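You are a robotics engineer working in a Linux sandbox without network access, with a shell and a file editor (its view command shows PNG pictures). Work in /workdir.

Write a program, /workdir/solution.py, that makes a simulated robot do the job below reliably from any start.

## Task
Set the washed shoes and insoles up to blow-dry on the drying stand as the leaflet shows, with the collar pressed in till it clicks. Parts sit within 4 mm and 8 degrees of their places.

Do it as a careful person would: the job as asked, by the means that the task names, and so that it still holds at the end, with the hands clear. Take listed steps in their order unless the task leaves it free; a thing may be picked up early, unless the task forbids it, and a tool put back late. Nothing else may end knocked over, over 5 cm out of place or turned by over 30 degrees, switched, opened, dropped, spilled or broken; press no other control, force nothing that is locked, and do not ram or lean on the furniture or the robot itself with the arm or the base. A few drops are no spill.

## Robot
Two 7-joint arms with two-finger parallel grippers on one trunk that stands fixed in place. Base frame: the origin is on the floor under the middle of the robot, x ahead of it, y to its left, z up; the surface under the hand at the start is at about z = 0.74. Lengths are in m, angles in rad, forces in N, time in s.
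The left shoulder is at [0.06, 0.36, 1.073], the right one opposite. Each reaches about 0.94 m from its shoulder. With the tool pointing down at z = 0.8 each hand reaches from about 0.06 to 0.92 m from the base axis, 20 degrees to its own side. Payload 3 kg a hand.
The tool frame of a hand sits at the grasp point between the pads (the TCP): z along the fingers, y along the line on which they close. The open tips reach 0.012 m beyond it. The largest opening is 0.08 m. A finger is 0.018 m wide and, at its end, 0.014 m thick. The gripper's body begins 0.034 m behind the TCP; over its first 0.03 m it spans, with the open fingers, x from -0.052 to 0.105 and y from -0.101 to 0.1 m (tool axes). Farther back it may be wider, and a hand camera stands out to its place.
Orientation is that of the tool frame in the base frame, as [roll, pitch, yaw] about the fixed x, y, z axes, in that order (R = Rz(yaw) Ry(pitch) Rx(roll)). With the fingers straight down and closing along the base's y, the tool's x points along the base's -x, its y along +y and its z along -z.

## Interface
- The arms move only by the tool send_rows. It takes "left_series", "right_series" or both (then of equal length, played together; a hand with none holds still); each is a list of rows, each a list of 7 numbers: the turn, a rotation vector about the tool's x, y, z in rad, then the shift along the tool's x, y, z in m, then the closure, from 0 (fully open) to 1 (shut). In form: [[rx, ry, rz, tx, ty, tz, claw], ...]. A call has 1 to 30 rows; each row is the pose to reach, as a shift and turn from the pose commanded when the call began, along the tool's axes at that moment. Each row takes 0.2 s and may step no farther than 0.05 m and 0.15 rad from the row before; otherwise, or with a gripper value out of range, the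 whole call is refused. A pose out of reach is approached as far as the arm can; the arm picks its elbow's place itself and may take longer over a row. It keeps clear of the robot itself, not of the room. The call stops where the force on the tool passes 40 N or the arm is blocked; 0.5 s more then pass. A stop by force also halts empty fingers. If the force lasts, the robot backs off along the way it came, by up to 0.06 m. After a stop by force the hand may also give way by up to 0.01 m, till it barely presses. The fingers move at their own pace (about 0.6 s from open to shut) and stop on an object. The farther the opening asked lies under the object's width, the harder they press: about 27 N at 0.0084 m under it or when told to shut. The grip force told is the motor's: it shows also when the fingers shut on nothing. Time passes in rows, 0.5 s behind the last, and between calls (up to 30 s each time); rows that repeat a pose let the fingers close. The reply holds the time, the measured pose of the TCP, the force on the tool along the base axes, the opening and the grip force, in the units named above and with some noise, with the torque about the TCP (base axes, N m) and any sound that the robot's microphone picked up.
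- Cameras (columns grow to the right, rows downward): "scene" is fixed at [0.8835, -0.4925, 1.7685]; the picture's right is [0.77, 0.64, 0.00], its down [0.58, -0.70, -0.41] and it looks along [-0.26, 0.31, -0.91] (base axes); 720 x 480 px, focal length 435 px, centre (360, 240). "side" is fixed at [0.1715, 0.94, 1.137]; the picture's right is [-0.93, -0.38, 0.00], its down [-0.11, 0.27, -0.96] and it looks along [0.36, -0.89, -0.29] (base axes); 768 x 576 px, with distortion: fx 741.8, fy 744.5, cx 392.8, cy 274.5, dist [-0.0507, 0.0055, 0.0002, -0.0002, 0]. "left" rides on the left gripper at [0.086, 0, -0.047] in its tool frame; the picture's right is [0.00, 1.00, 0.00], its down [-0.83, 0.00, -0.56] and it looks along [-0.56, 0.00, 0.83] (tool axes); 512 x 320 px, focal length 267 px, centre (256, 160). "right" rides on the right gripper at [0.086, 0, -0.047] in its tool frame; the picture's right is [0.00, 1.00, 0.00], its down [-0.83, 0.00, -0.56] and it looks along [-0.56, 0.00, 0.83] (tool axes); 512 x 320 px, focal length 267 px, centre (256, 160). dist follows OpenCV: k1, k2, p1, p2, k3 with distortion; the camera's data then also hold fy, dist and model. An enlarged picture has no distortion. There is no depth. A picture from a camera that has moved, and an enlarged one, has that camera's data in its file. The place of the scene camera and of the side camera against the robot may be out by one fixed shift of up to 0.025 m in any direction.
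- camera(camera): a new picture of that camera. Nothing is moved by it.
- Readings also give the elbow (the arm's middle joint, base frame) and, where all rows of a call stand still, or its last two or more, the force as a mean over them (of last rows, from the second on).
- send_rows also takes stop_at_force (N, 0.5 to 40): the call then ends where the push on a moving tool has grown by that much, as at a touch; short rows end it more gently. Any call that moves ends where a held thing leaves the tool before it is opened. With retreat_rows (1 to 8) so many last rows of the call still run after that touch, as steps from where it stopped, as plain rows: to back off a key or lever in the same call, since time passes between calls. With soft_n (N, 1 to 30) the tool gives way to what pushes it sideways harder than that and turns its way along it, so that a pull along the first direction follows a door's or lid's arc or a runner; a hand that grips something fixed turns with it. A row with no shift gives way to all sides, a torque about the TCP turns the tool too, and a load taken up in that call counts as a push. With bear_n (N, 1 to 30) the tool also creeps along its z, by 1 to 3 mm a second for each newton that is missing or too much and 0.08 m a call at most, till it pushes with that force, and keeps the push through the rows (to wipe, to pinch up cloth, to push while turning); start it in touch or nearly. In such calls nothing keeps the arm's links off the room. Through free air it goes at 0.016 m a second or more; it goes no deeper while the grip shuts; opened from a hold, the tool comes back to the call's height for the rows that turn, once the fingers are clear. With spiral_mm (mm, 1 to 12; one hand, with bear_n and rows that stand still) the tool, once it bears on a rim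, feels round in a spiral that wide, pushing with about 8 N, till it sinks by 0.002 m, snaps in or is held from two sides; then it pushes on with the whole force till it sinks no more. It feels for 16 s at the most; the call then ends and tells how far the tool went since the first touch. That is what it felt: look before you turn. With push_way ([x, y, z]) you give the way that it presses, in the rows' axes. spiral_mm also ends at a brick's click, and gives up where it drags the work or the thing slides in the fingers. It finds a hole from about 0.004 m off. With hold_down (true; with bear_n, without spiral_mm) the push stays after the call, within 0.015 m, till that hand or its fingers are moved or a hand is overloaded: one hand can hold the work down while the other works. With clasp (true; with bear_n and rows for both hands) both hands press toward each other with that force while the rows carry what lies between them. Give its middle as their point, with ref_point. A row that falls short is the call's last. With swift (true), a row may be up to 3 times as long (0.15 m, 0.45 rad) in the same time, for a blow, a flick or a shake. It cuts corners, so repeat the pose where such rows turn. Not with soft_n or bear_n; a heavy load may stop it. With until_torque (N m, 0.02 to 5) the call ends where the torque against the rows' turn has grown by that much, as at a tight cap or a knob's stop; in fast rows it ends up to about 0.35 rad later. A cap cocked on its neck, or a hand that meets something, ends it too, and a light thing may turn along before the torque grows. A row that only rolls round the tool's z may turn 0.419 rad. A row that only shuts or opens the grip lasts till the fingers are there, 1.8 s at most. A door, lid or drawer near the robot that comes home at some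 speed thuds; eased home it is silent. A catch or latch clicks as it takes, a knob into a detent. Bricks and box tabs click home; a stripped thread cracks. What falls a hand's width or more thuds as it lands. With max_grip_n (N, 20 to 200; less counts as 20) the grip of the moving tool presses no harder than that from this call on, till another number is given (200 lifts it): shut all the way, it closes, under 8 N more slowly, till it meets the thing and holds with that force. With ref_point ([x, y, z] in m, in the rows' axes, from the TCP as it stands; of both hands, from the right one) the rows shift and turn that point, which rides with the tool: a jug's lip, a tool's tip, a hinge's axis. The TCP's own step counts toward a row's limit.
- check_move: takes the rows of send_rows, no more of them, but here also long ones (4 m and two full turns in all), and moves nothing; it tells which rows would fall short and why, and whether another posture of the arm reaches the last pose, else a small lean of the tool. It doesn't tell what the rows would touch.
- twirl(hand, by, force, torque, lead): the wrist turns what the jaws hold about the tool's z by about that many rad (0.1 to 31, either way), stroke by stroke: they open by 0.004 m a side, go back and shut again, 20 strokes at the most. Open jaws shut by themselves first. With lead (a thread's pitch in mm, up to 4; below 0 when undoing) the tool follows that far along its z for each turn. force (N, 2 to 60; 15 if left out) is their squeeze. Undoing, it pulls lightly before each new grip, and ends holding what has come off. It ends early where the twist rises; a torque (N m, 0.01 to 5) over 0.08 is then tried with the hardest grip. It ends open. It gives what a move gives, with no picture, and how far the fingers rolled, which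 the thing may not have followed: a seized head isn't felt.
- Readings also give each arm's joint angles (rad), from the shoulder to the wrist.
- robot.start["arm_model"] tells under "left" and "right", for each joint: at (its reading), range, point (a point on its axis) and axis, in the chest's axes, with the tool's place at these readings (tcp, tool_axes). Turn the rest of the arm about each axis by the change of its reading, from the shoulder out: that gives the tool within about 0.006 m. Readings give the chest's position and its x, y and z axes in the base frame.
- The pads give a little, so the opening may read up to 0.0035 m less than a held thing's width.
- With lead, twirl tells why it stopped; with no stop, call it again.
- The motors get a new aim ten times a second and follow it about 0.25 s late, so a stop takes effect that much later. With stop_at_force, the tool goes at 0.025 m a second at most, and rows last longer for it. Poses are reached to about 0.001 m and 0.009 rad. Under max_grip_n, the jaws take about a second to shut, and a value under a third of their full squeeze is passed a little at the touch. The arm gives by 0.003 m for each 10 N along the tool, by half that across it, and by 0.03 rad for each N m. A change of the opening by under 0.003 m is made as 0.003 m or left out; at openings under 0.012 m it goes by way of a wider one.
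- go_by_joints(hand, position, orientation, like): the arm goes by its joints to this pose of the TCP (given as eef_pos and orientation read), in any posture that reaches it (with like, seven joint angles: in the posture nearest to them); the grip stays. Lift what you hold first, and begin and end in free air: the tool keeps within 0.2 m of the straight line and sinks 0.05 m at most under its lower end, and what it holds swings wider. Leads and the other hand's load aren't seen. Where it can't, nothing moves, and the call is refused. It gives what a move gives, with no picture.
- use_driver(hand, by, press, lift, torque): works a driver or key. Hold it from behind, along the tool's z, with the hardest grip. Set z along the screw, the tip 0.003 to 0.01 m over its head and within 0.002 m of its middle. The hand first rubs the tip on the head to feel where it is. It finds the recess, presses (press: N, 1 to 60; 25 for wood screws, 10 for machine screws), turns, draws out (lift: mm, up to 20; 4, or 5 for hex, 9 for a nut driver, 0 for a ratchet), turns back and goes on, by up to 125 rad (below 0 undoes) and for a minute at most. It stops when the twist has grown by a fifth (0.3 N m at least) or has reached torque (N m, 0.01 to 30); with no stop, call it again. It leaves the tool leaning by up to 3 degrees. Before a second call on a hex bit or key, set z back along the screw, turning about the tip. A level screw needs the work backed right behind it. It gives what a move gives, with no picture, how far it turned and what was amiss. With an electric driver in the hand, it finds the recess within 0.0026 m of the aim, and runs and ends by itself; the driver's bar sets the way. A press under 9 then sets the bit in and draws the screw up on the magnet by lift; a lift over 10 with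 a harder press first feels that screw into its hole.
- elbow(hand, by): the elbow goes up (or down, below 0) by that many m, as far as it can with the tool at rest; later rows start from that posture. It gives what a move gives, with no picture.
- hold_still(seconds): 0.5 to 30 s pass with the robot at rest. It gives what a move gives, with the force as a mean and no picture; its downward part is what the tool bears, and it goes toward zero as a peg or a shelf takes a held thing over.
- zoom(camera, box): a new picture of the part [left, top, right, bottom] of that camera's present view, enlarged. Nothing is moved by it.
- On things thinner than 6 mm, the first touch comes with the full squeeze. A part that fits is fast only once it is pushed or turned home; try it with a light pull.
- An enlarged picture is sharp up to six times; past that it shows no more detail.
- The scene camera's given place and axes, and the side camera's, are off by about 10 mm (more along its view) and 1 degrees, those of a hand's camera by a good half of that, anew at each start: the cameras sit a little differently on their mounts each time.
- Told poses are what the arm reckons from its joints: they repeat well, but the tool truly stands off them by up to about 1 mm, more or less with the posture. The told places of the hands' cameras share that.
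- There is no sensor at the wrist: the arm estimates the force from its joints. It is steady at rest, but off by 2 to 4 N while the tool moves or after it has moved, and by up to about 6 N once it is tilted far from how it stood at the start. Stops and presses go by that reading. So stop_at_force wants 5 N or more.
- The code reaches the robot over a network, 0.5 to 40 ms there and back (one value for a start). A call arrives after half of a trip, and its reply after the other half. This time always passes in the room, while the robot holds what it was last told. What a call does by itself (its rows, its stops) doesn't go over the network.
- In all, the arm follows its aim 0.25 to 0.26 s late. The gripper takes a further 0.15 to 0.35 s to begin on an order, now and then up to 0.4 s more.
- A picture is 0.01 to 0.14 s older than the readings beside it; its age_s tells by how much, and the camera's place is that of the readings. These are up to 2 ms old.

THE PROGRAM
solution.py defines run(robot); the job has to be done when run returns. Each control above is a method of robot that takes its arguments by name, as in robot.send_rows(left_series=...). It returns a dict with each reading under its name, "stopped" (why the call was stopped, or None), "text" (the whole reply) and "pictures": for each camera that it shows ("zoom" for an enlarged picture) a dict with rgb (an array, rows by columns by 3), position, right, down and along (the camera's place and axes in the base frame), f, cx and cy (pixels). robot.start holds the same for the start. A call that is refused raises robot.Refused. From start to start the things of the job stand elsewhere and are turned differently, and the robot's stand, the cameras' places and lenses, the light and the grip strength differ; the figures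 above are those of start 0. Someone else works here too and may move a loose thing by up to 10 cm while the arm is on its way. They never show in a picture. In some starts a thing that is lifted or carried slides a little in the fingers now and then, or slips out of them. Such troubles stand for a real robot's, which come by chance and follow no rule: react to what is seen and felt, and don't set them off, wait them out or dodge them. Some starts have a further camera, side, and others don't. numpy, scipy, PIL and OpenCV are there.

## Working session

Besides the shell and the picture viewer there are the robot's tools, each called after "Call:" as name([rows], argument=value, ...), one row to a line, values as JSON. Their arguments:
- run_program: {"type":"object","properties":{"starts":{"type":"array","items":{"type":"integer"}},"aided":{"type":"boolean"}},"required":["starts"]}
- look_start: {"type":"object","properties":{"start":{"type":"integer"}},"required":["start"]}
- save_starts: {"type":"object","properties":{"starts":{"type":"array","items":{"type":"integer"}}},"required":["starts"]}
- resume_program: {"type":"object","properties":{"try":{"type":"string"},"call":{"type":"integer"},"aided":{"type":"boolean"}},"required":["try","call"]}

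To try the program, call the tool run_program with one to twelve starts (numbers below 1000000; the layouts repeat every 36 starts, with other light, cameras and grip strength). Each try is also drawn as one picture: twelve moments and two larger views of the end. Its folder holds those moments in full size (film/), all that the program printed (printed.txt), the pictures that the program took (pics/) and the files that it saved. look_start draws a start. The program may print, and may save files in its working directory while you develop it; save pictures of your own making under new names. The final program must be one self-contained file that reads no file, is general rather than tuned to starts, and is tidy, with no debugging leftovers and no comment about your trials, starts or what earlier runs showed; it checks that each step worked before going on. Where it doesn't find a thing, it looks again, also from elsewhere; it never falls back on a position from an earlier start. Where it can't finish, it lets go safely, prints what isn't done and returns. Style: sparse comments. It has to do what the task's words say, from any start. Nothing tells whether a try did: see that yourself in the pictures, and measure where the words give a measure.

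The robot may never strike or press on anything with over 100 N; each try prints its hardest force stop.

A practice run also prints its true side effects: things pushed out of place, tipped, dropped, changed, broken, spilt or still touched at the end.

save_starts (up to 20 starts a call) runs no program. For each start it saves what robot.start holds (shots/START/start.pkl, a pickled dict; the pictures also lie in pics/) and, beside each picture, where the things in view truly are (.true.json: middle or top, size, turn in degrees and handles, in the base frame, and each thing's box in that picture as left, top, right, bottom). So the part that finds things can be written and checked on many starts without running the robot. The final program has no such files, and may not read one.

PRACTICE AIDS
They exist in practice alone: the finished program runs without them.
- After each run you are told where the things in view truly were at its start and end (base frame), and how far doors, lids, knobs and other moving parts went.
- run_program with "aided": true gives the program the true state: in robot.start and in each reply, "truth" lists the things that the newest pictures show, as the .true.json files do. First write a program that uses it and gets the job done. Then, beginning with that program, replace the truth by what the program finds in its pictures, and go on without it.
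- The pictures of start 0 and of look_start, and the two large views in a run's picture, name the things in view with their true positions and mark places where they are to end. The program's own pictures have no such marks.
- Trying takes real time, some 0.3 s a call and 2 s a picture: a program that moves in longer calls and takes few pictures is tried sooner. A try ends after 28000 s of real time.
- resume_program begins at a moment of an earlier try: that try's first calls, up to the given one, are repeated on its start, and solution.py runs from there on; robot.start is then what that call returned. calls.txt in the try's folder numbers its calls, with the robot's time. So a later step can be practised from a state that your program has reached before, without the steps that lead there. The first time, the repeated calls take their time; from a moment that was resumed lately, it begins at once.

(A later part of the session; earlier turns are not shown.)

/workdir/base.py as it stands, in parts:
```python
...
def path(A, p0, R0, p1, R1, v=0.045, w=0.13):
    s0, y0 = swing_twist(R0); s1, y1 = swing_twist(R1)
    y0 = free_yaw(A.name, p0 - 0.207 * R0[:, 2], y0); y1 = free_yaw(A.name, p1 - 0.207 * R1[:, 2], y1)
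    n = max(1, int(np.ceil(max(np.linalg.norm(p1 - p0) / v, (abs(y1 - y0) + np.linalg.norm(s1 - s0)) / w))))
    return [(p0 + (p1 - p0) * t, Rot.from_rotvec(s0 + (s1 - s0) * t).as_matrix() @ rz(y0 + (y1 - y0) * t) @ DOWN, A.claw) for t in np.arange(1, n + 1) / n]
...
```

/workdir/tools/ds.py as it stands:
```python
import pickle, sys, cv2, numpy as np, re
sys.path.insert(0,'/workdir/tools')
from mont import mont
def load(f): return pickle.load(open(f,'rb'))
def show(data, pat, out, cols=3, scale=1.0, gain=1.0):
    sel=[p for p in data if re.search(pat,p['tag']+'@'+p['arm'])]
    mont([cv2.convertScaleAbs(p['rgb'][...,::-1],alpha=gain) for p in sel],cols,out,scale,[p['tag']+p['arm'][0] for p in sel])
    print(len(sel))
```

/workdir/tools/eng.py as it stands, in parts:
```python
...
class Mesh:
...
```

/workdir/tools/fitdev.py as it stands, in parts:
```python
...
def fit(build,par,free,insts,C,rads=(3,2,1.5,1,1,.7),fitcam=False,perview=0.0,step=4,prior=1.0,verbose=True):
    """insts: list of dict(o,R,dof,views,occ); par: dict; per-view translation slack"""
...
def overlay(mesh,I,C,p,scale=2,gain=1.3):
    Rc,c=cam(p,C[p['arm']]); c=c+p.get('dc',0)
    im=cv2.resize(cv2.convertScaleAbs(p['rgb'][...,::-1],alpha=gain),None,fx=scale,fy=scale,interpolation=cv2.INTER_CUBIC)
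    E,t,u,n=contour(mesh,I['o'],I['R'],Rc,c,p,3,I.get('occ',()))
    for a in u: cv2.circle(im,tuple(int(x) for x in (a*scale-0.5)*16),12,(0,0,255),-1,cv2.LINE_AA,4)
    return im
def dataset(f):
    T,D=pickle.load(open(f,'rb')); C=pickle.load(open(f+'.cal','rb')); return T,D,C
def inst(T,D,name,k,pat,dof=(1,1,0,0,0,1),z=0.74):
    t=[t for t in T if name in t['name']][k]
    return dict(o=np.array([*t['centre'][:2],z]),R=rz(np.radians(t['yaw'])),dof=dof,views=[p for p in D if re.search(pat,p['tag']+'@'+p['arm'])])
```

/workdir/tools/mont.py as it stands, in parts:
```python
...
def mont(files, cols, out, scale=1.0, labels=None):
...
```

View /workdir/tmp/a.png

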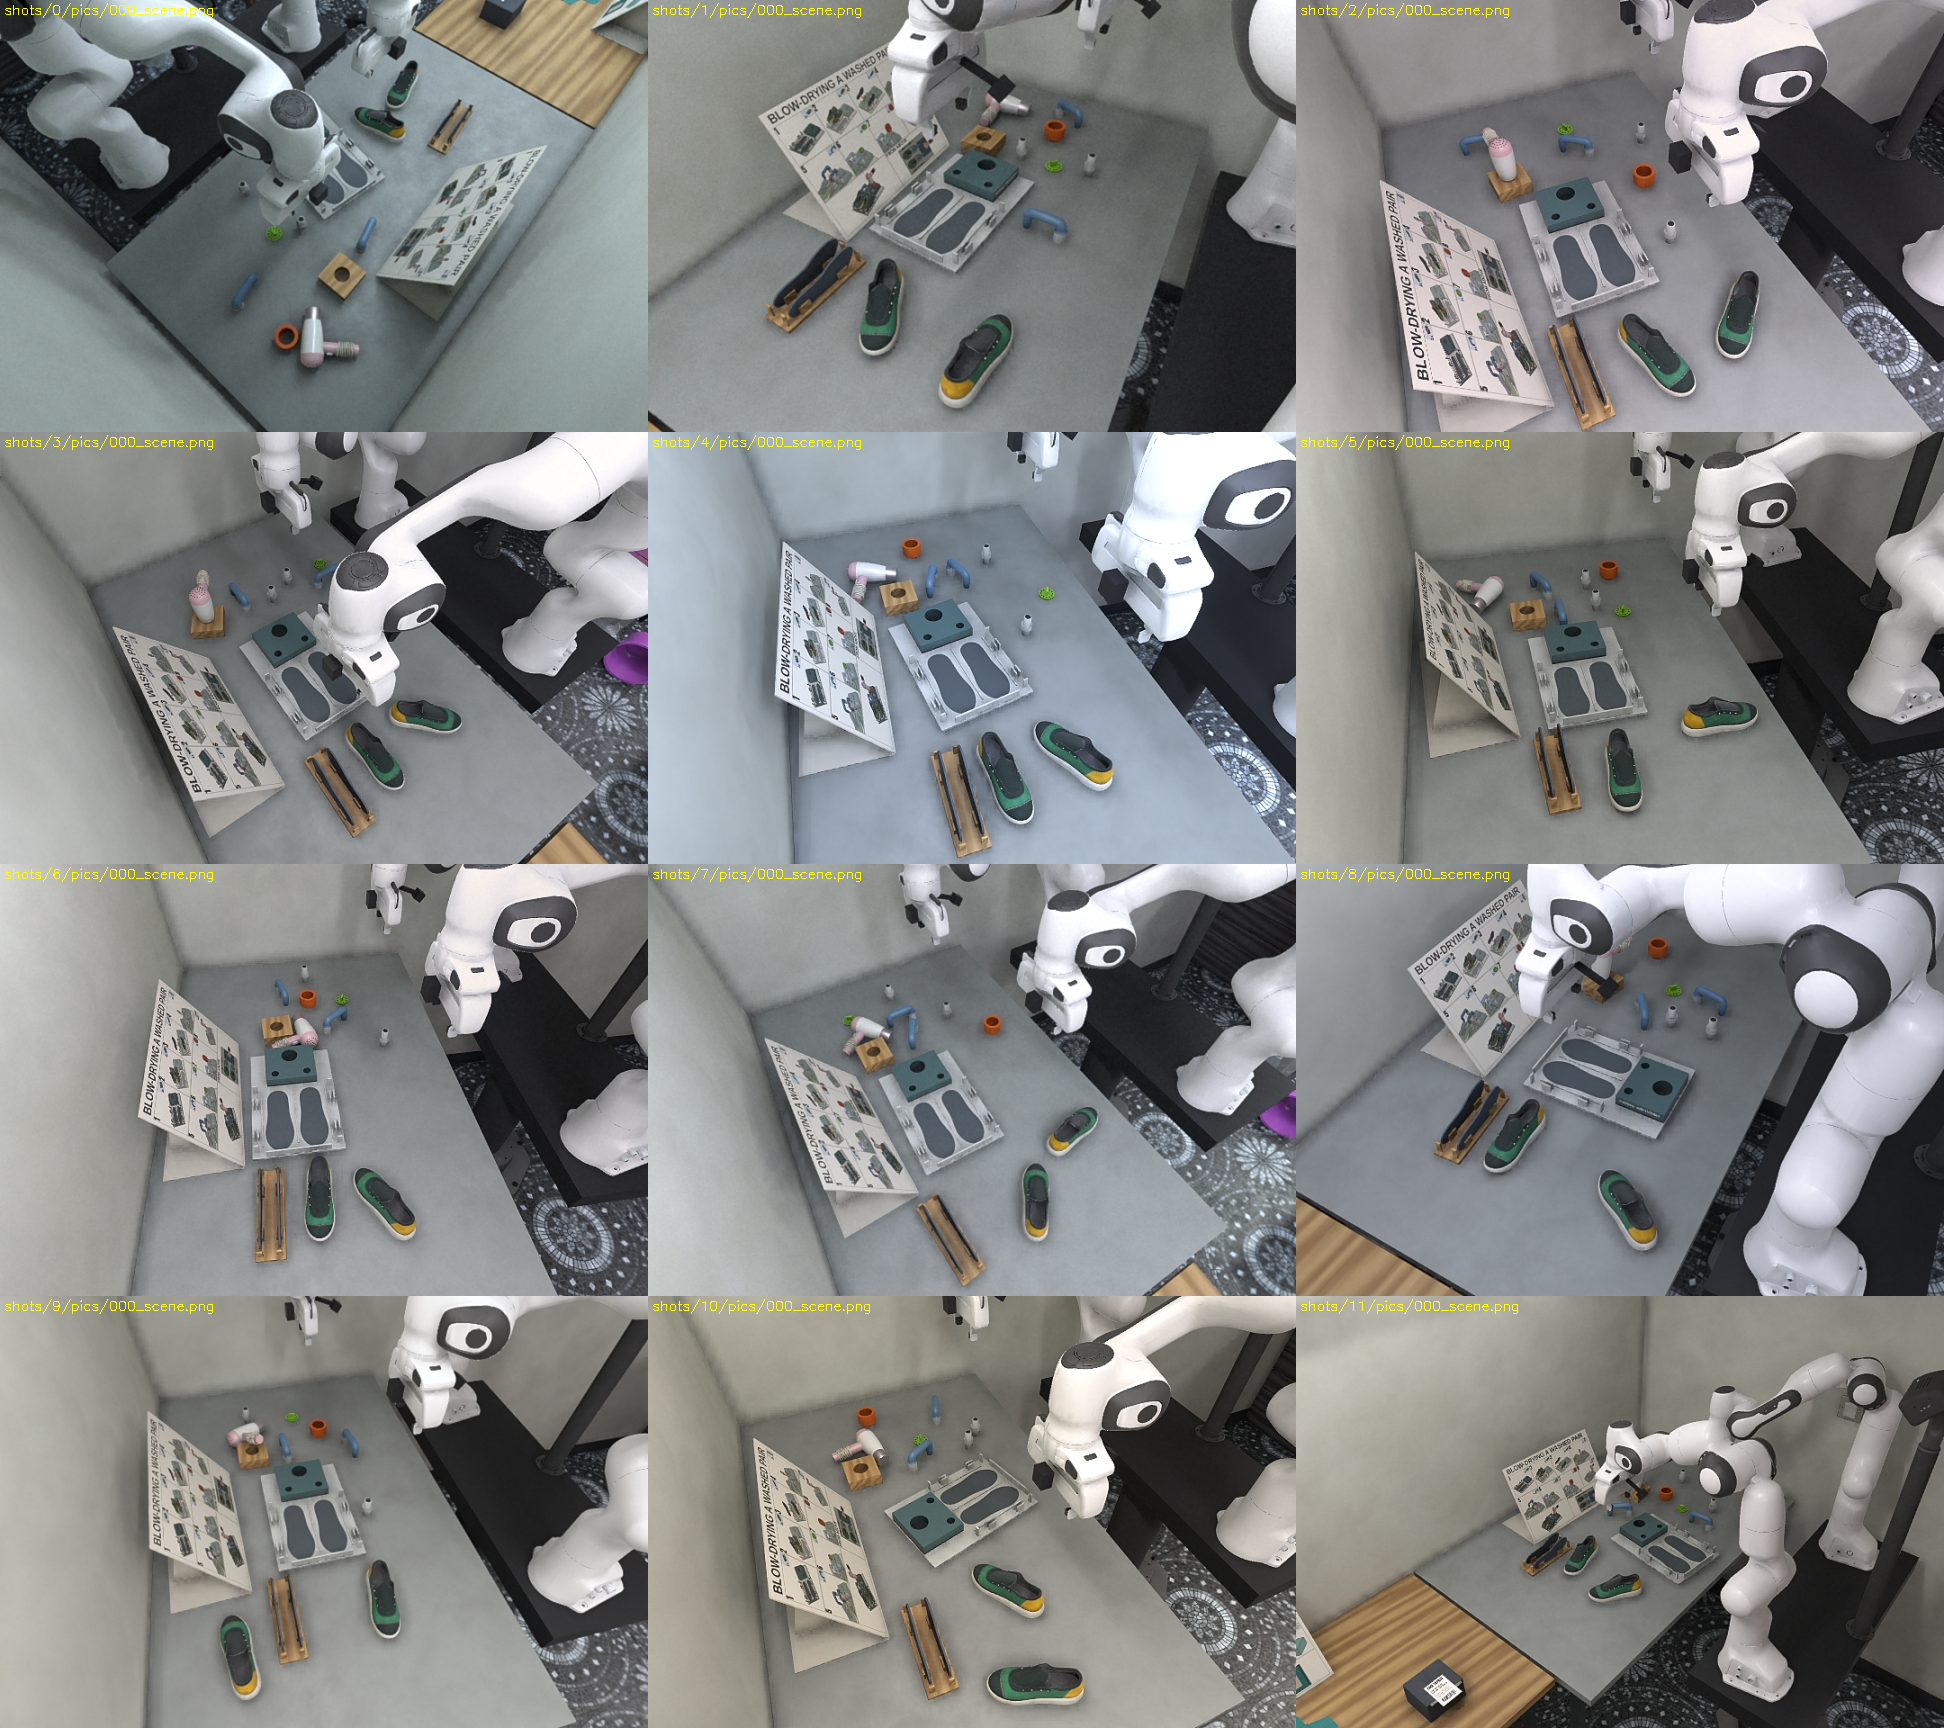

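```bash
cd /workdir && python3 -c "
import pickle,numpy as np
np.set_printoptions(suppress=True,precision=4)
for s in (0,5):
  st=pickle.load(open(f'shots/{s}/start.pkl','rb'))
  for a in ('left','right'):
    print(a)
    for k,v in st['arm_model'][a].items(): print(' ',k,v)
  print([k for k in st])
"; cat tools/ba.py | head -40; python3 -c "
import pickle
T,D=pickle.load(open('/workdir/tmp/data1.pkl','rb'))
import collections
print(collections.Counter(p['tag'].split('_')[0]+'@'+p['arm'] for p in D)); print(D[0].keys())
print([t for t in T if 'leaf' in t['name']])
"
```

```text
left
  at [0.2892, -0.15341, 0.09512, 2.32583, 0.01728, 0.96883, 0.3735]
  range [[-2.86234, 2.86234], [-1.72788, 1.72788], [-2.86234, 2.86234], [0.10472, 3.03687], [-2.86234, 2.86234], [-0.57596, 3.12414], [-3.64774, 2.07694]]
  point [[0.06, 0.36, 0.0], [0.06, 0.36, 0.0], [0.0137, 0.3738, 0.3123], [0.0893, 0.3431, 0.3248], [0.4269, 0.2093, 0.1753], [0.4269, 0.2093, 0.1753], [0.5088, 0.1773, 0.0683]]
  axis [[0.0, 0.0, -1.0], [0.2851, 0.9585, 0.0], [0.1465, -0.0436, -0.9882], [0.3739, 0.9274, 0.0145], [-0.7673, 0.3005, 0.5665], [0.3648, 0.9311, 0.0003], [0.0002, -0.0004, 1.0]]
  slides [False, False, False, False, False, False, False]
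  tcp [0.5088, 0.1773, -0.0317]
  tool_axes [[-1.0, 0.0, 0.0002], [0.0, 1.0, 0.0004], [-0.0002, 0.0004, -1.0]]
right
  at [0.17401, 0.10053, 0.07697, 2.06664, -0.00925, 0.97424, 0.25517]
  range [[-2.86234, 2.86234], [-1.72788, 1.72788], [-2.86234, 2.86234], [0.10472, 3.03687], [-2.86234, 2.86234], [-0.57596, 3.12414], [-3.64774, 2.07694]]
  point [[0.06, -0.36, 0.0], [0.06, -0.36, 0.0], [0.0912, -0.3545, 0.3144], [0.1707, -0.3341, 0.3061], [0.5232, -0.2426, 0.1588], [0.5232, -0.2426, 0.1588], [0.6083, -0.2204, 0.0518]]
  axis [[0.0, 0.0, 1.0], [-0.1732, 0.9849, 0.0], [0.0989, 0.0174, 0.9949], [-0.2481, 0.9687, 0.0077], [0.8005, 0.2095, -0.5615], [-0.2532, 0.9674, 0.0], [0.0004, 0.0001, -1.0]]
  slides [False, False, False, False, False, False, False]
  tcp [0.6084, -0.2203, -0.0482]
  tool_axes [[-1.0, -0.0008, -0.0004], [-0.0008, 1.0, 0.0001], [0.0004, 0.0001, -1.0]]
['stopped', 'text', 'time', 'left_eef_pos', 'left_orientation', 'left_contact_force', 'left_ft_torque', 'left_finger_gap', 'left_grip_force', 'left_joint angles', 'left_elbow', 'right_eef_pos', 'right_orientation', 'right_contact_force', 'right_ft_torque', 'right_finger_gap', 'right_grip_force', 'right_joint angles', 'right_elbow', 'chest position', 'chest axes', 'pictures', 'arm_model']
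left
  at [0.05742, -0.26843, 0.09652, 2.42566, 0.03037, 0.98349, 0.13352]
  range [[-2.86234, 2.86234], [-1.72788, 1.72788], [-2.86234, 2.86234], [0.10472, 3.03687], [-2.86234, 2.86234], [-0.57596, 3.12414], [-3.64774, 2.07694]]
  point [[0.06, 0.36, 0.0], [0.06, 0.36, 0.0], [-0.0237, 0.3648, 0.3047], [0.0549, 0.3523, 0.3265], [0.4167, 0.3012, 0.1823], [0.4167, 0.3012, 0.1823], [0.5039, 0.2896, 0.0753]]
  axis [[0.0, 0.0, -1.0], [0.0573, 0.9984, 0.0], [0.2648, -0.0152, -0.9642], [0.1498, 0.9884, 0.0255], [-0.825, 0.1107, 0.5542], [0.1332, 0.9911, 0.0003], [0.0, -0.0003, 1.0]]
  slides [False, False, False, False, False, False, False]
  tcp [0.5039, 0.2896, -0.0247]
  tool_axes [[-1.0, 0.0, 0.0001], [0.0, 1.0, 0.0003], [0.0, 0.0003, -1.0]]
right
  at [0.30369, -0.21729, 0.12671, 2.2698, 0.03142, 1.08874, 0.41207]
  range [[-2.86234, 2.86234], [-1.72788, 1.72788], [-2.86234, 2.86234], [0.10472, 3.03687], [-2.86234, 2.86234], [-0.57596, 3.12414], [-3.64774, 2.07694]]
  point [[0.06, -0.36, 0.0], [0.06, -0.36, 0.0], [-0.005, -0.3804, 0.3086], [0.0681, -0.3465, 0.3262], [0.4136, -0.1923, 0.2208], [0.4136, -0.1923, 0.2208], [0.4941, -0.157, 0.1137]]
  axis [[0.0, 0.0, 1.0], [-0.2991, 0.9542, 0.0], [-0.2057, -0.0645, 0.9765], [-0.4145, 0.9097, -0.0272], [0.8109, 0.3556, -0.4647], [-0.4013, 0.916, 0.0006], [-0.0014, 0.0, -1.0]]
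  slides [False, False, False, False, False, False, False]
  tcp [0.4939, -0.157, 0.0137]
  tool_axes [[-1.0, -0.0008, 0.0014], [-0.0008, 1.0, 0.0], [-0.0014, 0.0, -1.0]]
['stopped', 'text', 'time', 'left_eef_pos', 'left_orientation', 'left_contact_force', 'left_ft_torque', 'left_finger_gap', 'left_grip_force', 'left_joint angles', 'left_elbow', 'right_eef_pos', 'right_orientation', 'right_contact_force', 'right_ft_torque', 'right_finger_gap', 'right_grip_force', 'right_joint angles', 'right_elbow', 'chest position', 'chest axes', 'pictures', 'arm_model']
import sys; sys.path.insert(0,'/workdir/tools')
from ds import *
from scipy.spatial.transform import Rotation as Rot
from scipy.optimize import least_squares
def cam(p,d):
    R=np.stack([p['right'],p['down'],p['along']],1)
    U,_,Vt=np.linalg.svd(R); R=U@Vt
    return R@Rot.from_rotvec(d[:3]).as_matrix(), p['position']+R@d[3:6]
def calib(D,arm):
    V=[p for p in D if p['arm']==arm]
    sift=cv2.SIFT_create(600,contrastThreshold=0.02,enable_precise_upscale=True)
    K=[]
    for p in V:
        g=cv2.cvtColor(p['rgb'],cv2.COLOR_RGB2GRAY)
        k,d=sift.detectAndCompute(g,None)
        u=np.array([x.pt for x in k]).reshape(-1,2)+0.5
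        r=np.c_[(u-[p['cx'],p['cy']])/p['f'],np.ones(len(u))]
        keep=~((r[:,1]>0.3)&(abs(r[:,0])>0.3))
        K.append((r[keep],d[keep] if d is not None else None))
    bf=cv2.BFMatcher(); M=[]
    def res(i,j,a,b,d):
        Ri,ci=cam(V[i],d);Rj,cj=cam(V[j],d)
        A=a@Ri.T;B=b@Rj.T;t=cj-ci;t/=np.linalg.norm(t)
        e=np.einsum('ij,ij->i',np.cross(A,B),t[None].repeat(len(A),0))
        return e/np.sqrt((np.cross(t,A)**2).sum(1)/V[j]['f']**2+(np.cross(t,B)**2).sum(1)/V[i]['f']**2)
    for i in range(len(V)):
        for j in range(i):
            if np.linalg.norm(V[i]['position']-V[j]['position'])<0.05 or len(K[i][0])<10 or len(K[j][0])<10: continue
            m=[x for x,y in bf.knnMatch(K[i][1],K[j][1],2) if x.distance<0.6*y.distance]
            if len(m)<8: continue
            a=K[i][0][[x.queryIdx for x in m]];b=K[j][0][[x.trainIdx for x in m]]
            e=res(i,j,a,b,np.zeros(6))/max(V[i]['f'],V[j]['f'])
            k=abs(e-np.median(e))<0.015
            if k.sum()>=8 and abs(np.median(e))<0.05: M.append((i,j,a[k][:40],b[k][:40]))
    f=lambda d:np.concatenate([res(i,j,a,b,d) for i,j,a,b in M])
    d=np.zeros(6)
    for s in (4,1,0.5):
        o=least_squares(f,d,loss='cauchy',f_scale=s,x_scale=0.01);d=o.x
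    print(arm,len(M),len(o.fun),'med',np.median(abs(o.fun)),np.degrees(d[:3]),d[3:]*1000)
    return d
Counter({'stand@left': 49, 'stand@right': 24, 'shoe1@left': 22, 'rack@left': 22, 'joine0@right': 22, 'cartr0@right': 18, 'dryer0@right': 18, 'shoe0@left': 16, 'colla0@right': 16, 'spout1@right': 16, 'hair0@right': 12, 'spout0@right': 6, 'joine1@right': 2})
dict_keys(['position', 'right', 'down', 'along', 'f', 'cx', 'cy', 'age_s', 'rgb', 'tag', 'arm', 'q'])
[{'name': 'leaflet', 'centre': [0.917, -0.04, 0.873], 'size': [0.42, 0.193, 0.265], 'yaw': -90.0, 'tilt': 0, 'foot_top_z': [0.74, 1.005]}]
```

```bash
cd /workdir && cat > tmp/lf.py <<'E'
import sys; sys.path.insert(0,'/workdir/tools')
from fitdev import *
import json
out=[]
for s in range(12):
    st=pickle.load(open(f'shots/{s}/start.pkl','rb')); p=st['pictures']['scene']
    xs=np.arange(0.1,1.5,0.004); ys=np.arange(0.9,-0.95,-0.004)
    X=np.stack([*np.meshgrid(xs[::-1],ys,indexing='ij'),np.full((len(xs),len(ys)),0.74)],-1)-p['position']
    u=(X@p['right'])/(X@p['along'])*p['f']+p['cx']; v=(X@p['down'])/(X@p['along'])*p['f']+p['cy']
    im=cv2.remap(p['rgb'][...,::-1].copy(),u.astype('f4'),v.astype('f4'),cv2.INTER_LINEAR)
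    for x in np.arange(0.2,1.5,0.1): 
        r=int((xs[-1]-x)/0.004); im[r,::4]=(0,0,255); cv2.putText(im,'%.1f'%x,(0,r),0,.35,(0,255,255))
    for y in np.arange(-0.9,0.9,0.1): 
        c=int((0.9-y)/0.004); im[::4,c]=(0,0,255); cv2.putText(im,'%.0f'%(y*10),(c-6,345),0,.35,(0,255,255))
    out.append(im)
mont(out,4,'tmp/a.png')
T,D,C=dataset('tmp/data1.pkl')
print([(i,p['tag'],p['arm']) for i,p in enumerate(D) if 'full' in p['tag']])
E
python3 tmp/lf.py
```

```text
[(0, 'stand_-90_55_full', 'left'), (7, 'stand_-90_25_full', 'left'), (14, 'stand_-45_40_full', 'left'), (21, 'stand_0_55_full', 'left'), (28, 'stand_0_20_full', 'left'), (35, 'stand_45_40_full', 'left'), (42, 'stand_90_90_full', 'left'), (49, 'shoe0_-170_55_full', 'left'), (51, 'shoe0_-90_90_full', 'left'), (53, 'shoe0_-90_55_full', 'left'), (55, 'shoe0_-90_25_full', 'left'), (57, 'shoe0_0_90_full', 'left'), (59, 'shoe0_90_90_full', 'left'), (61, 'shoe0_170_55_full', 'left'), (63, 'shoe0_-135_30_full', 'left'), (65, 'shoe1_-170_55_full', 'left'), (67, 'shoe1_-90_90_full', 'left'), (69, 'shoe1_-90_55_full', 'left'), (71, 'shoe1_-90_25_full', 'left'), (73, 'shoe1_-45_40_full', 'left'), (75, 'shoe1_0_90_full', 'left'), (77, 'shoe1_0_55_full', 'left'), (79, 'shoe1_45_40_full', 'left'), (81, 'shoe1_90_90_full', 'left'), (83, 'shoe1_170_55_full', 'left'), (85, 'shoe1_-135_30_full', 'left'), (87, 'rack_-90_90_full', 'left'), (89, 'rack_-90_55_full', 'left'), (91, 'rack_-90_25_full', 'left'), (93, 'rack_-45_40_full', 'left'), (95, 'rack_0_55_full', 'left'), (97, 'rack_0_20_full', 'left'), (99, 'rack_45_40_full', 'left'), (101, 'rack_90_55_full', 'left'), (103, 'rack_90_90_full', 'left'), (105, 'rack_-70_50_full', 'left'), (107, 'rack_70_50_full', 'left'), (109, 'stand_-90_90_full', 'right'), (112, 'stand_-45_40_full',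 'right'), (115, 'stand_0_55_full', 'right'), (118, 'stand_0_20_full', 'right'), (121, 'stand_45_40_full', 'right'), (124, 'stand_90_25_full', 'right'), (127, 'stand_90_55_full', 'right'), (130, 'stand_170_55_full', 'right'), (133, 'joine0_-170_55_full', 'right'), (135, 'joine0_-90_90_full', 'right'), (137, 'joine0_-90_55_full', 'right'), (139, 'joine0_-45_40_full', 'right'), (141, 'joine0_0_90_full', 'right'), (143, 'joine0_0_55_full', 'right'), (145, 'joine0_45_40_full', 'right'), (147, 'joine0_90_25_full', 'right'), (149, 'joine0_90_55_full', 'right'), (151, 'joine0_90_90_full', 'right'), (153, 'joine0_170_55_full', 'right'), (155, 'joine1_0_90_full', 'right'), (157, 'cartr0_-170_55_full', 'right'), (159, 'cartr0_-90_90_full', 'right'), (161, 'cartr0_-45_40_full', 'right'), (163, 'cartr0_0_90_full', 'right'), (165, 'cartr0_0_55_full', 'right'), (167, 'cartr0_90_25_full', 'right'), (169, 'cartr0_90_55_full', 'right'), (171, 'cartr0_90_90_full', 'right'), (173, 'cartr0_170_55_full', 'right'), (175, 'colla0_-90_90_full', 'right'), (177, 'colla0_-90_55_full', 'right'), (179, 'colla0_-45_40_full', 'right'), (181, 'colla0_0_90_full', 'right'), (183, 'colla0_0_55_full', 'right'), (185, 'colla0_45_40_full', 'right'), (187, 'colla0_90_90_full', 'right'), (189, 'colla0_170_55_full', 'right'), (191, 'spout0_-90_55_full', 'right'), (193, 'spout0_-45_40_full', 'right'), (195, 'spout0_90_90_full', 'right'), (197, 'spout1_-170_55_full', 'right'), (199, 'spout1_-90_90_full', 'right'), (201, 'spout1_0_90_full', 'right'), (203, 'spout1_0_55_full', 'right'), (205, 'spout1_90_25_full', 'right'), (207, 'spout1_90_55_full', 'right'), (209, 'spout1_90_90_full', 'right'), (211, 'spout1_170_55_full', 'right'), (213, 'hair0_-90_90_full', 'right'), (215, 'hair0_-90_55_full', 'right'), (217, 'hair0_-45_40_full',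 'right'), (219, 'hair0_0_55_full', 'right'), (221, 'hair0_0_20_full', 'right'), (223, 'hair0_90_90_full', 'right'), (225, 'dryer0_-90_90_full', 'right'), (227, 'dryer0_-90_55_full', 'right'), (229, 'dryer0_-45_40_full', 'right'), (231, 'dryer0_0_55_full', 'right'), (233, 'dryer0_0_20_full', 'right'), (235, 'dryer0_45_40_full', 'right'), (237, 'dryer0_90_25_full', 'right'), (239, 'dryer0_90_55_full', 'right'), (241, 'dryer0_90_90_full', 'right')]
```

View /workdir/tmp/a.png

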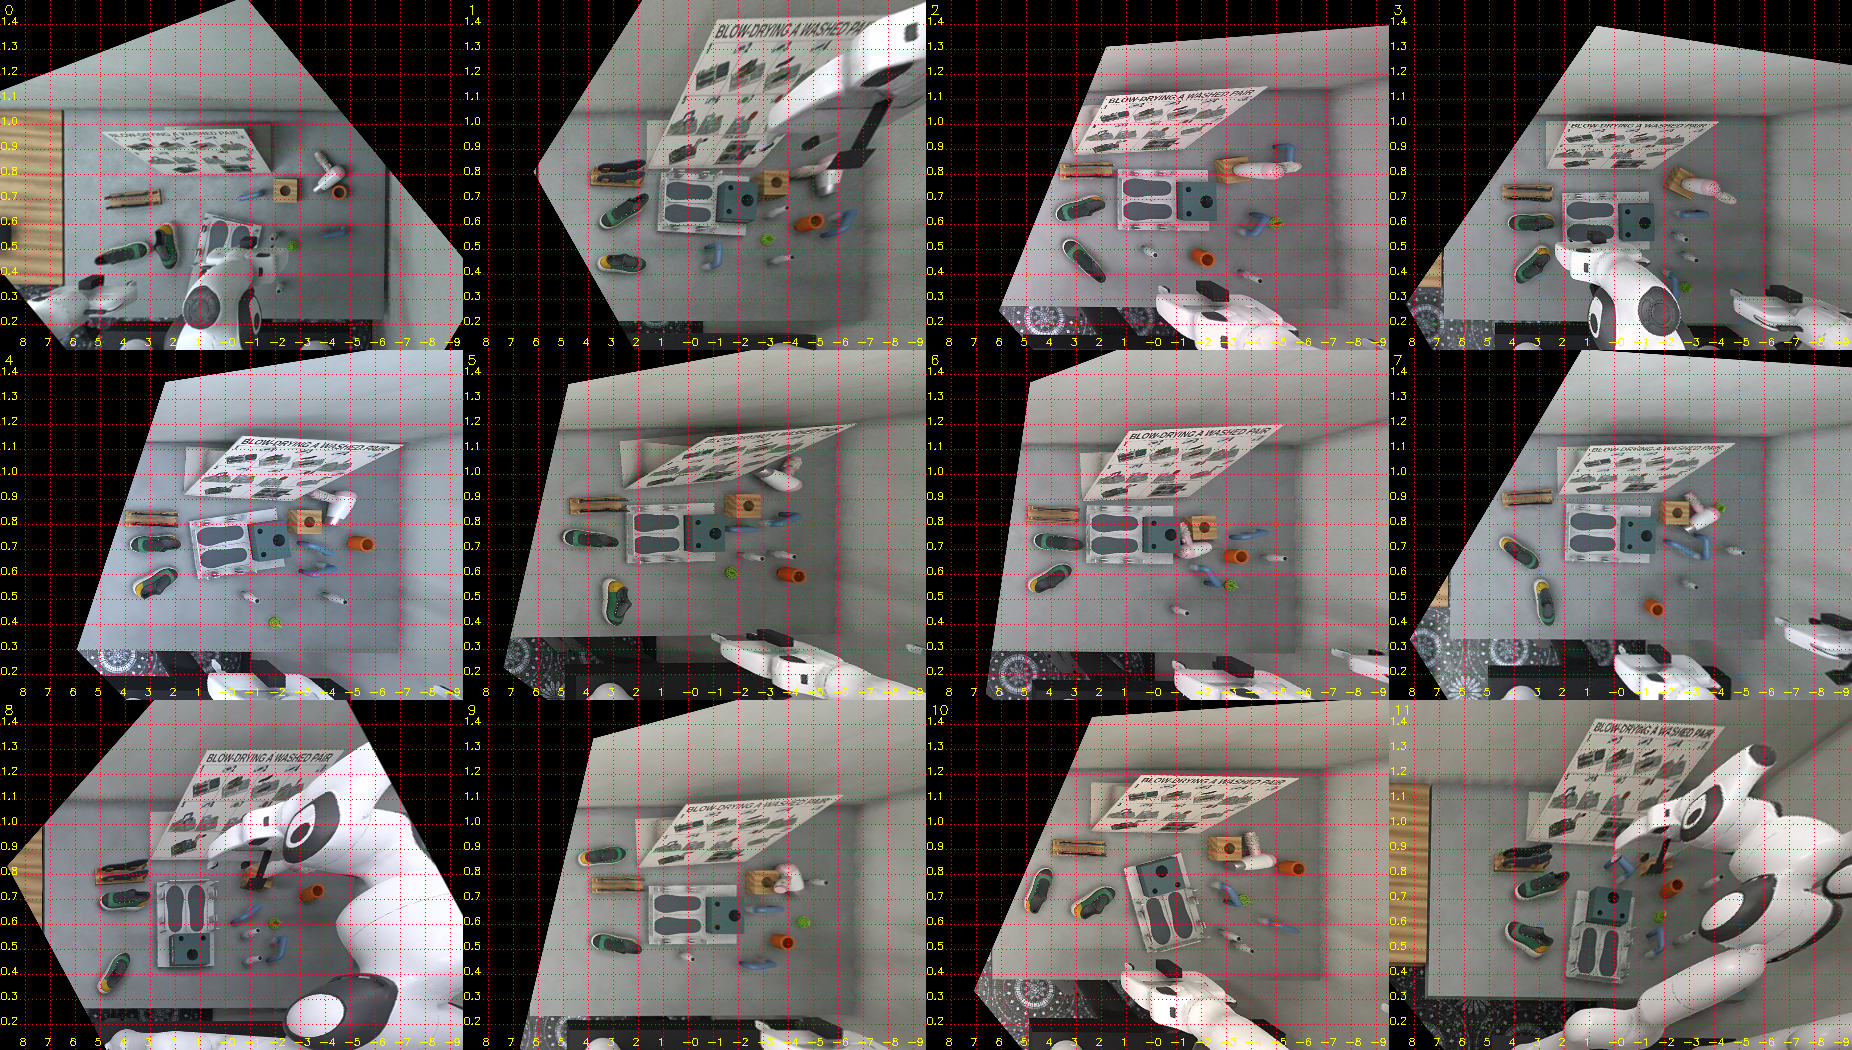

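```bash
cd /workdir && cat > tmp/lf2.py <<'E'
import sys; sys.path.insert(0,'/workdir/tools')
from fitdev import *
T,D,C=dataset('tmp/data1.pkl')
C={'left':np.r_[np.radians([0.149,-0.402,-0.682]),np.array([1.14,2.28,-0.87])/1000],'right':np.r_[np.radians([0.109,-0.171,0.764]),np.array([1.86,-1.13,2.04])/1000]}
def leaf(w,y0,y1,h,y2,w2):
    r0=np.array([[-w,y0,0],[w,y0,0],[w2,y2,0],[-w2,y2,0]]); r1=np.array([[-w,y1,h],[w,y1,h],[w,y1+1,h],[-w,y1+1,h]])
    return Mesh(([r0*[0,0,1],r0,r1,r1*[0,1,1]],'w'))
I=inst(T,D,'leaflet',0,'full',(0,0,0,0,0,0))
I['views']=[D[i] for i in (7,14,21,28,35,91,93,97,112,115,118,121,124,127,221,233,235,237,73,71)]
par=dict(w=210,y0=-96,y1=0,h=265,y2=96,w2=210)
par=fit(leaf,par,list(par),[I],C,rads=(10,6,4,3),verbose=True)
mont([overlay(leaf(**par),I,C,p,0.9) for p in I['views']],4,'tmp/a.png')
E
python3 tmp/lf2.py; ls runs/007_start1 runs/006_start1 | head -40; ls tmp | head -50
```

```text
rad 10 n 1734 med mm 2.514
rad 6 n 1645 med mm 1.347
rad 4 n 1528 med mm 1.074
rad 3 n 1430 med mm 1.005
{'w': 210.32, 'y0': -92.45, 'y1': 2.26, 'h': 263.66, 'y2': 97.6, 'w2': 204.69}
pose [ 0.917 -0.04   0.74 ] [ -0.  -0. -90.]
runs/006_start1:
calls.txt
data1.pkl
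film
film.png
pics
printed.txt
solution.py

runs/007_start1:
calls.txt
film
film.png
pics
printed.txt
solution.py
a.png
b.png
c.png
data1.pkl
data1.pkl.cal
fp.py
fq.py
fq2.py
fs.py
lf.py
lf2.py
shoe.npy
shoe2.npy
```

View /workdir/tmp/a.png

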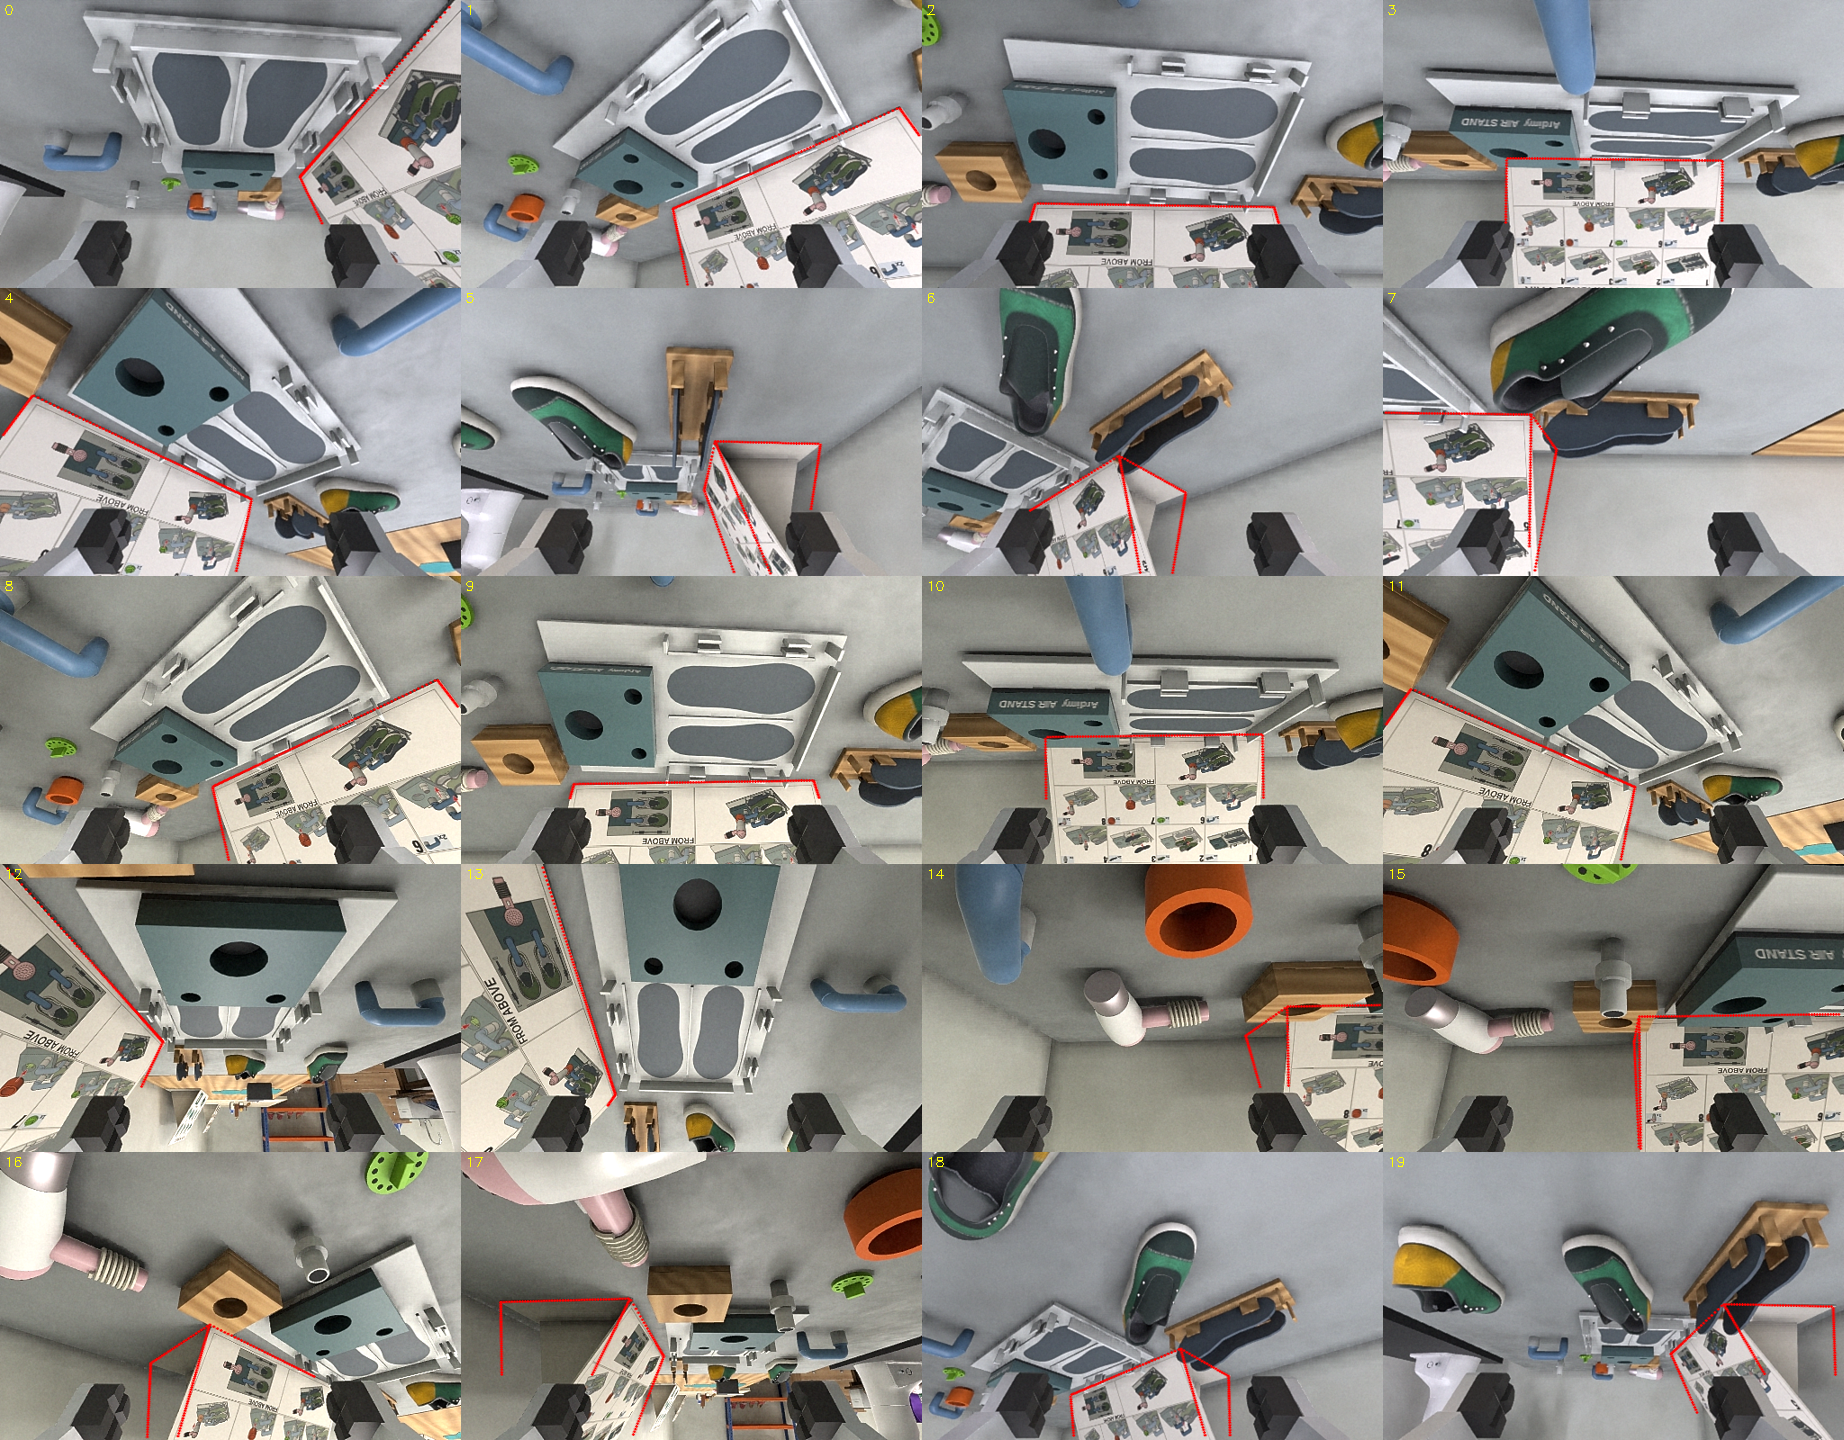

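```bash
cd /workdir && cat > tmp/lf2.py <<'E'
import sys; sys.path.insert(0,'/workdir/tools')
from fitdev import *
T,D,C=dataset('tmp/data1.pkl')
C={'left':np.r_[np.radians([0.149,-0.402,-0.682]),np.array([1.14,2.28,-0.87])/1000],'right':np.r_[np.radians([0.109,-0.171,0.764]),np.array([1.86,-1.13,2.04])/1000]}
def leaf(w,y0,y1,h):
    r0=np.array([[-w,y0,3],[w,y0,3],[w,y0+1,3],[-w,y0+1,3]]); r1=np.array([[-w,y1,h],[w,y1,h],[w,y1+1,h],[-w,y1+1,h]])
    return Mesh(([r0,r1],'w'))
I=inst(T,D,'leaflet',0,'full',(0,0,0,0,0,0))
I['views']=[D[i] for i in (7,14,21,28,35,91,93,97,112,115,118,121,124,127,221,233,235,237,73,71)]
par=dict(w=210,y0=-94,y1=38,h=265)
par=fit(leaf,par,['w','y0','y1'],[I],C,rads=(10,6,4,3,2),verbose=True)
mont([overlay(leaf(**par),I,C,I['views'][i],1.2) for i in (3,5,6,10,17,19)],3,'tmp/a.png')
E
python3 tmp/lf2.py; python3 - <<'E'
import pickle,cv2,numpy as np
T,D=pickle.load(open('/workdir/tmp/data1.pkl','rb'))
a=D[97]['rgb'][220:,:,::-1]
a=cv2.resize(cv2.convertScaleAbs(a,alpha=2.2),None,fx=3.6,fy=3.6,interpolation=cv2.INTER_CUBIC)
b=cv2.imread('/workdir/tmp/a.png'); a=cv2.resize(a,(b.shape[1],a.shape[0]))
cv2.imwrite('/workdir/tmp/a.png',np.vstack([b,a]))
E
```

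```text
rad 10 n 1913 med mm 1.214
rad 6 n 1870 med mm 0.879
rad 4 n 1776 med mm 0.768
rad 3 n 1697 med mm 0.703
rad 2 n 1688 med mm 0.696
{'w': 210.46, 'y0': -95.16, 'y1': 47.87, 'h': 265.0}
pose [ 0.917 -0.04   0.74 ] [ -0.  -0. -90.]
```

View /workdir/tmp/a.png

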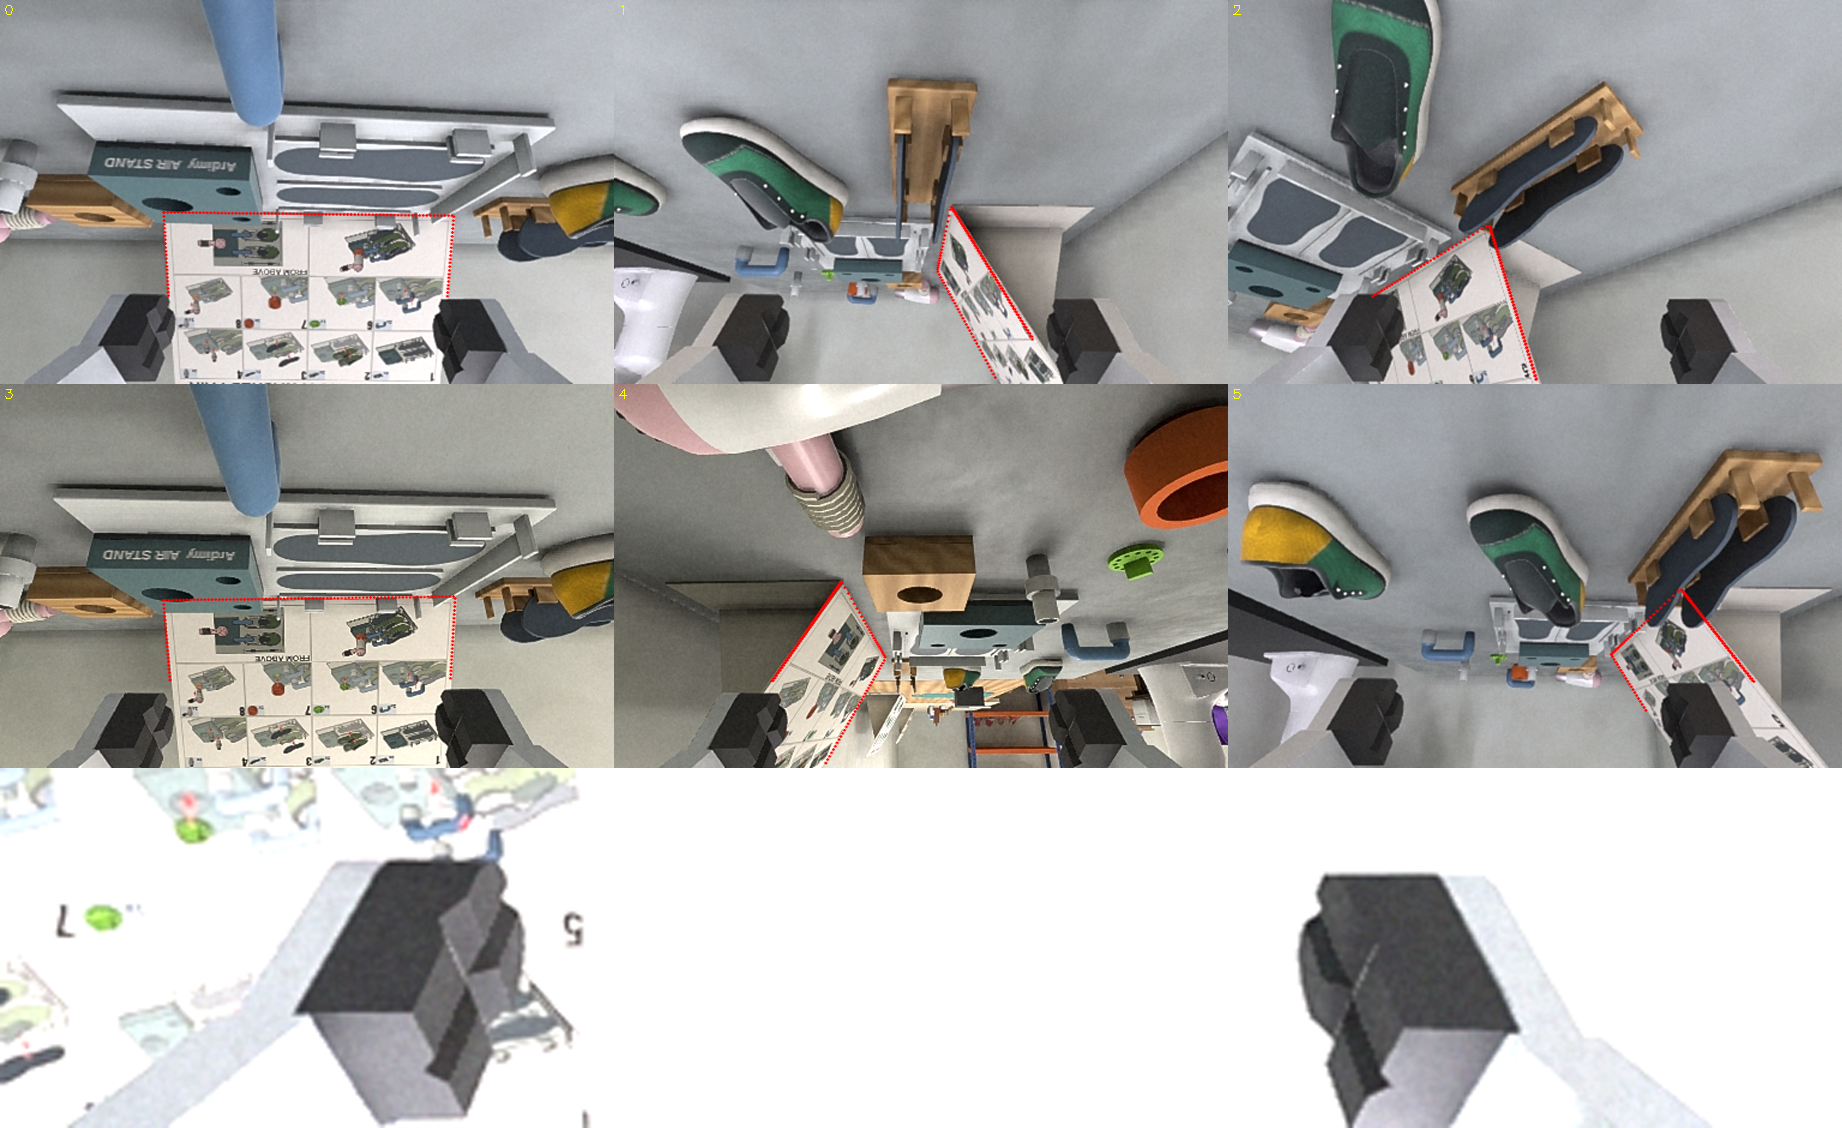

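```bash
cd /workdir && mkdir -p src && python3 -c "
import numpy as np
S=np.load('tmp/shoe2.npy'); print(S.round(1).transpose(0,2,1).tolist())
" && cat > tmp/v.py <<'E'
import sys; sys.path.insert(0,'/workdir/tools')
from fitdev import *
T,D,C=dataset('tmp/data1.pkl')
mont([cv2.convertScaleAbs(D[i]['rgb'][...,::-1],alpha=1.3) for i in (52,58,54,74,78,214,216,220,224,226,232,242)],4,'tmp/a.png',0.92)
E
python3 tmp/v.py
```

```text
[[[89.9, 83.2, 64.2, 34.9, 5.1, -35.1, -63.2, -82.1, -89.0], [0.0, 18.3, 28.5, 28.9, 29.3, 31.3, 27.4, 14.1, 0.0], [1.1, 0.0, 0.0, 0.0, 0.0, 0.0, 1.8, 7.0, 10.1]], [[93.3, 85.6, 65.2, 35.0, 4.8, -35.4, -64.4, -84.4, -92.6], [0.0, 20.3, 29.6, 30.0, 29.8, 34.0, 28.8, 14.6, 0.0], [6.2, 6.0, 5.6, 7.1, 7.6, 8.7, 9.8, 14.7, 17.9]], [[87.8, 81.1, 64.0, 35.4, 2.3, -34.0, -64.6, -84.2, -90.1], [0.0, 16.3, 24.3, 25.0, 25.9, 31.5, 27.5, 15.2, 0.0], [21.3, 21.6, 22.1, 20.7, 18.5, 16.4, 16.8, 20.4, 23.0]], [[88.4, 82.2, 64.2, 38.6, 11.5, -30.0, -58.6, -79.7, -83.3], [0.0, 16.8, 23.9, 25.1, 25.8, 28.8, 27.1, 13.2, 0.0], [37.3, 34.3, 34.9, 33.8, 35.8, 29.5, 24.9, 28.7, 25.2]], [[82.1, 76.1, 62.9, 39.4, 16.3, -4.7, -32.0, -45.8, -49.8], [0.0, 12.6, 19.9, 22.1, 23.2, 21.2, 17.7, 9.9, 0.0], [60.4, 61.8, 53.0, 48.5, 58.9, 50.5, 37.0, 34.8, 33.7]], [[79.7, 73.9, 62.4, 34.0, 16.8, -3.4, -29.8, -38.0, -41.9], [0.0, 11.5, 18.9, 18.6, 22.4, 19.6, 14.7, 8.4, 0.0], [65.0, 64.5, 56.8, 55.1, 65.7, 57.7, 44.1, 40.1, 40.4]]]
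```

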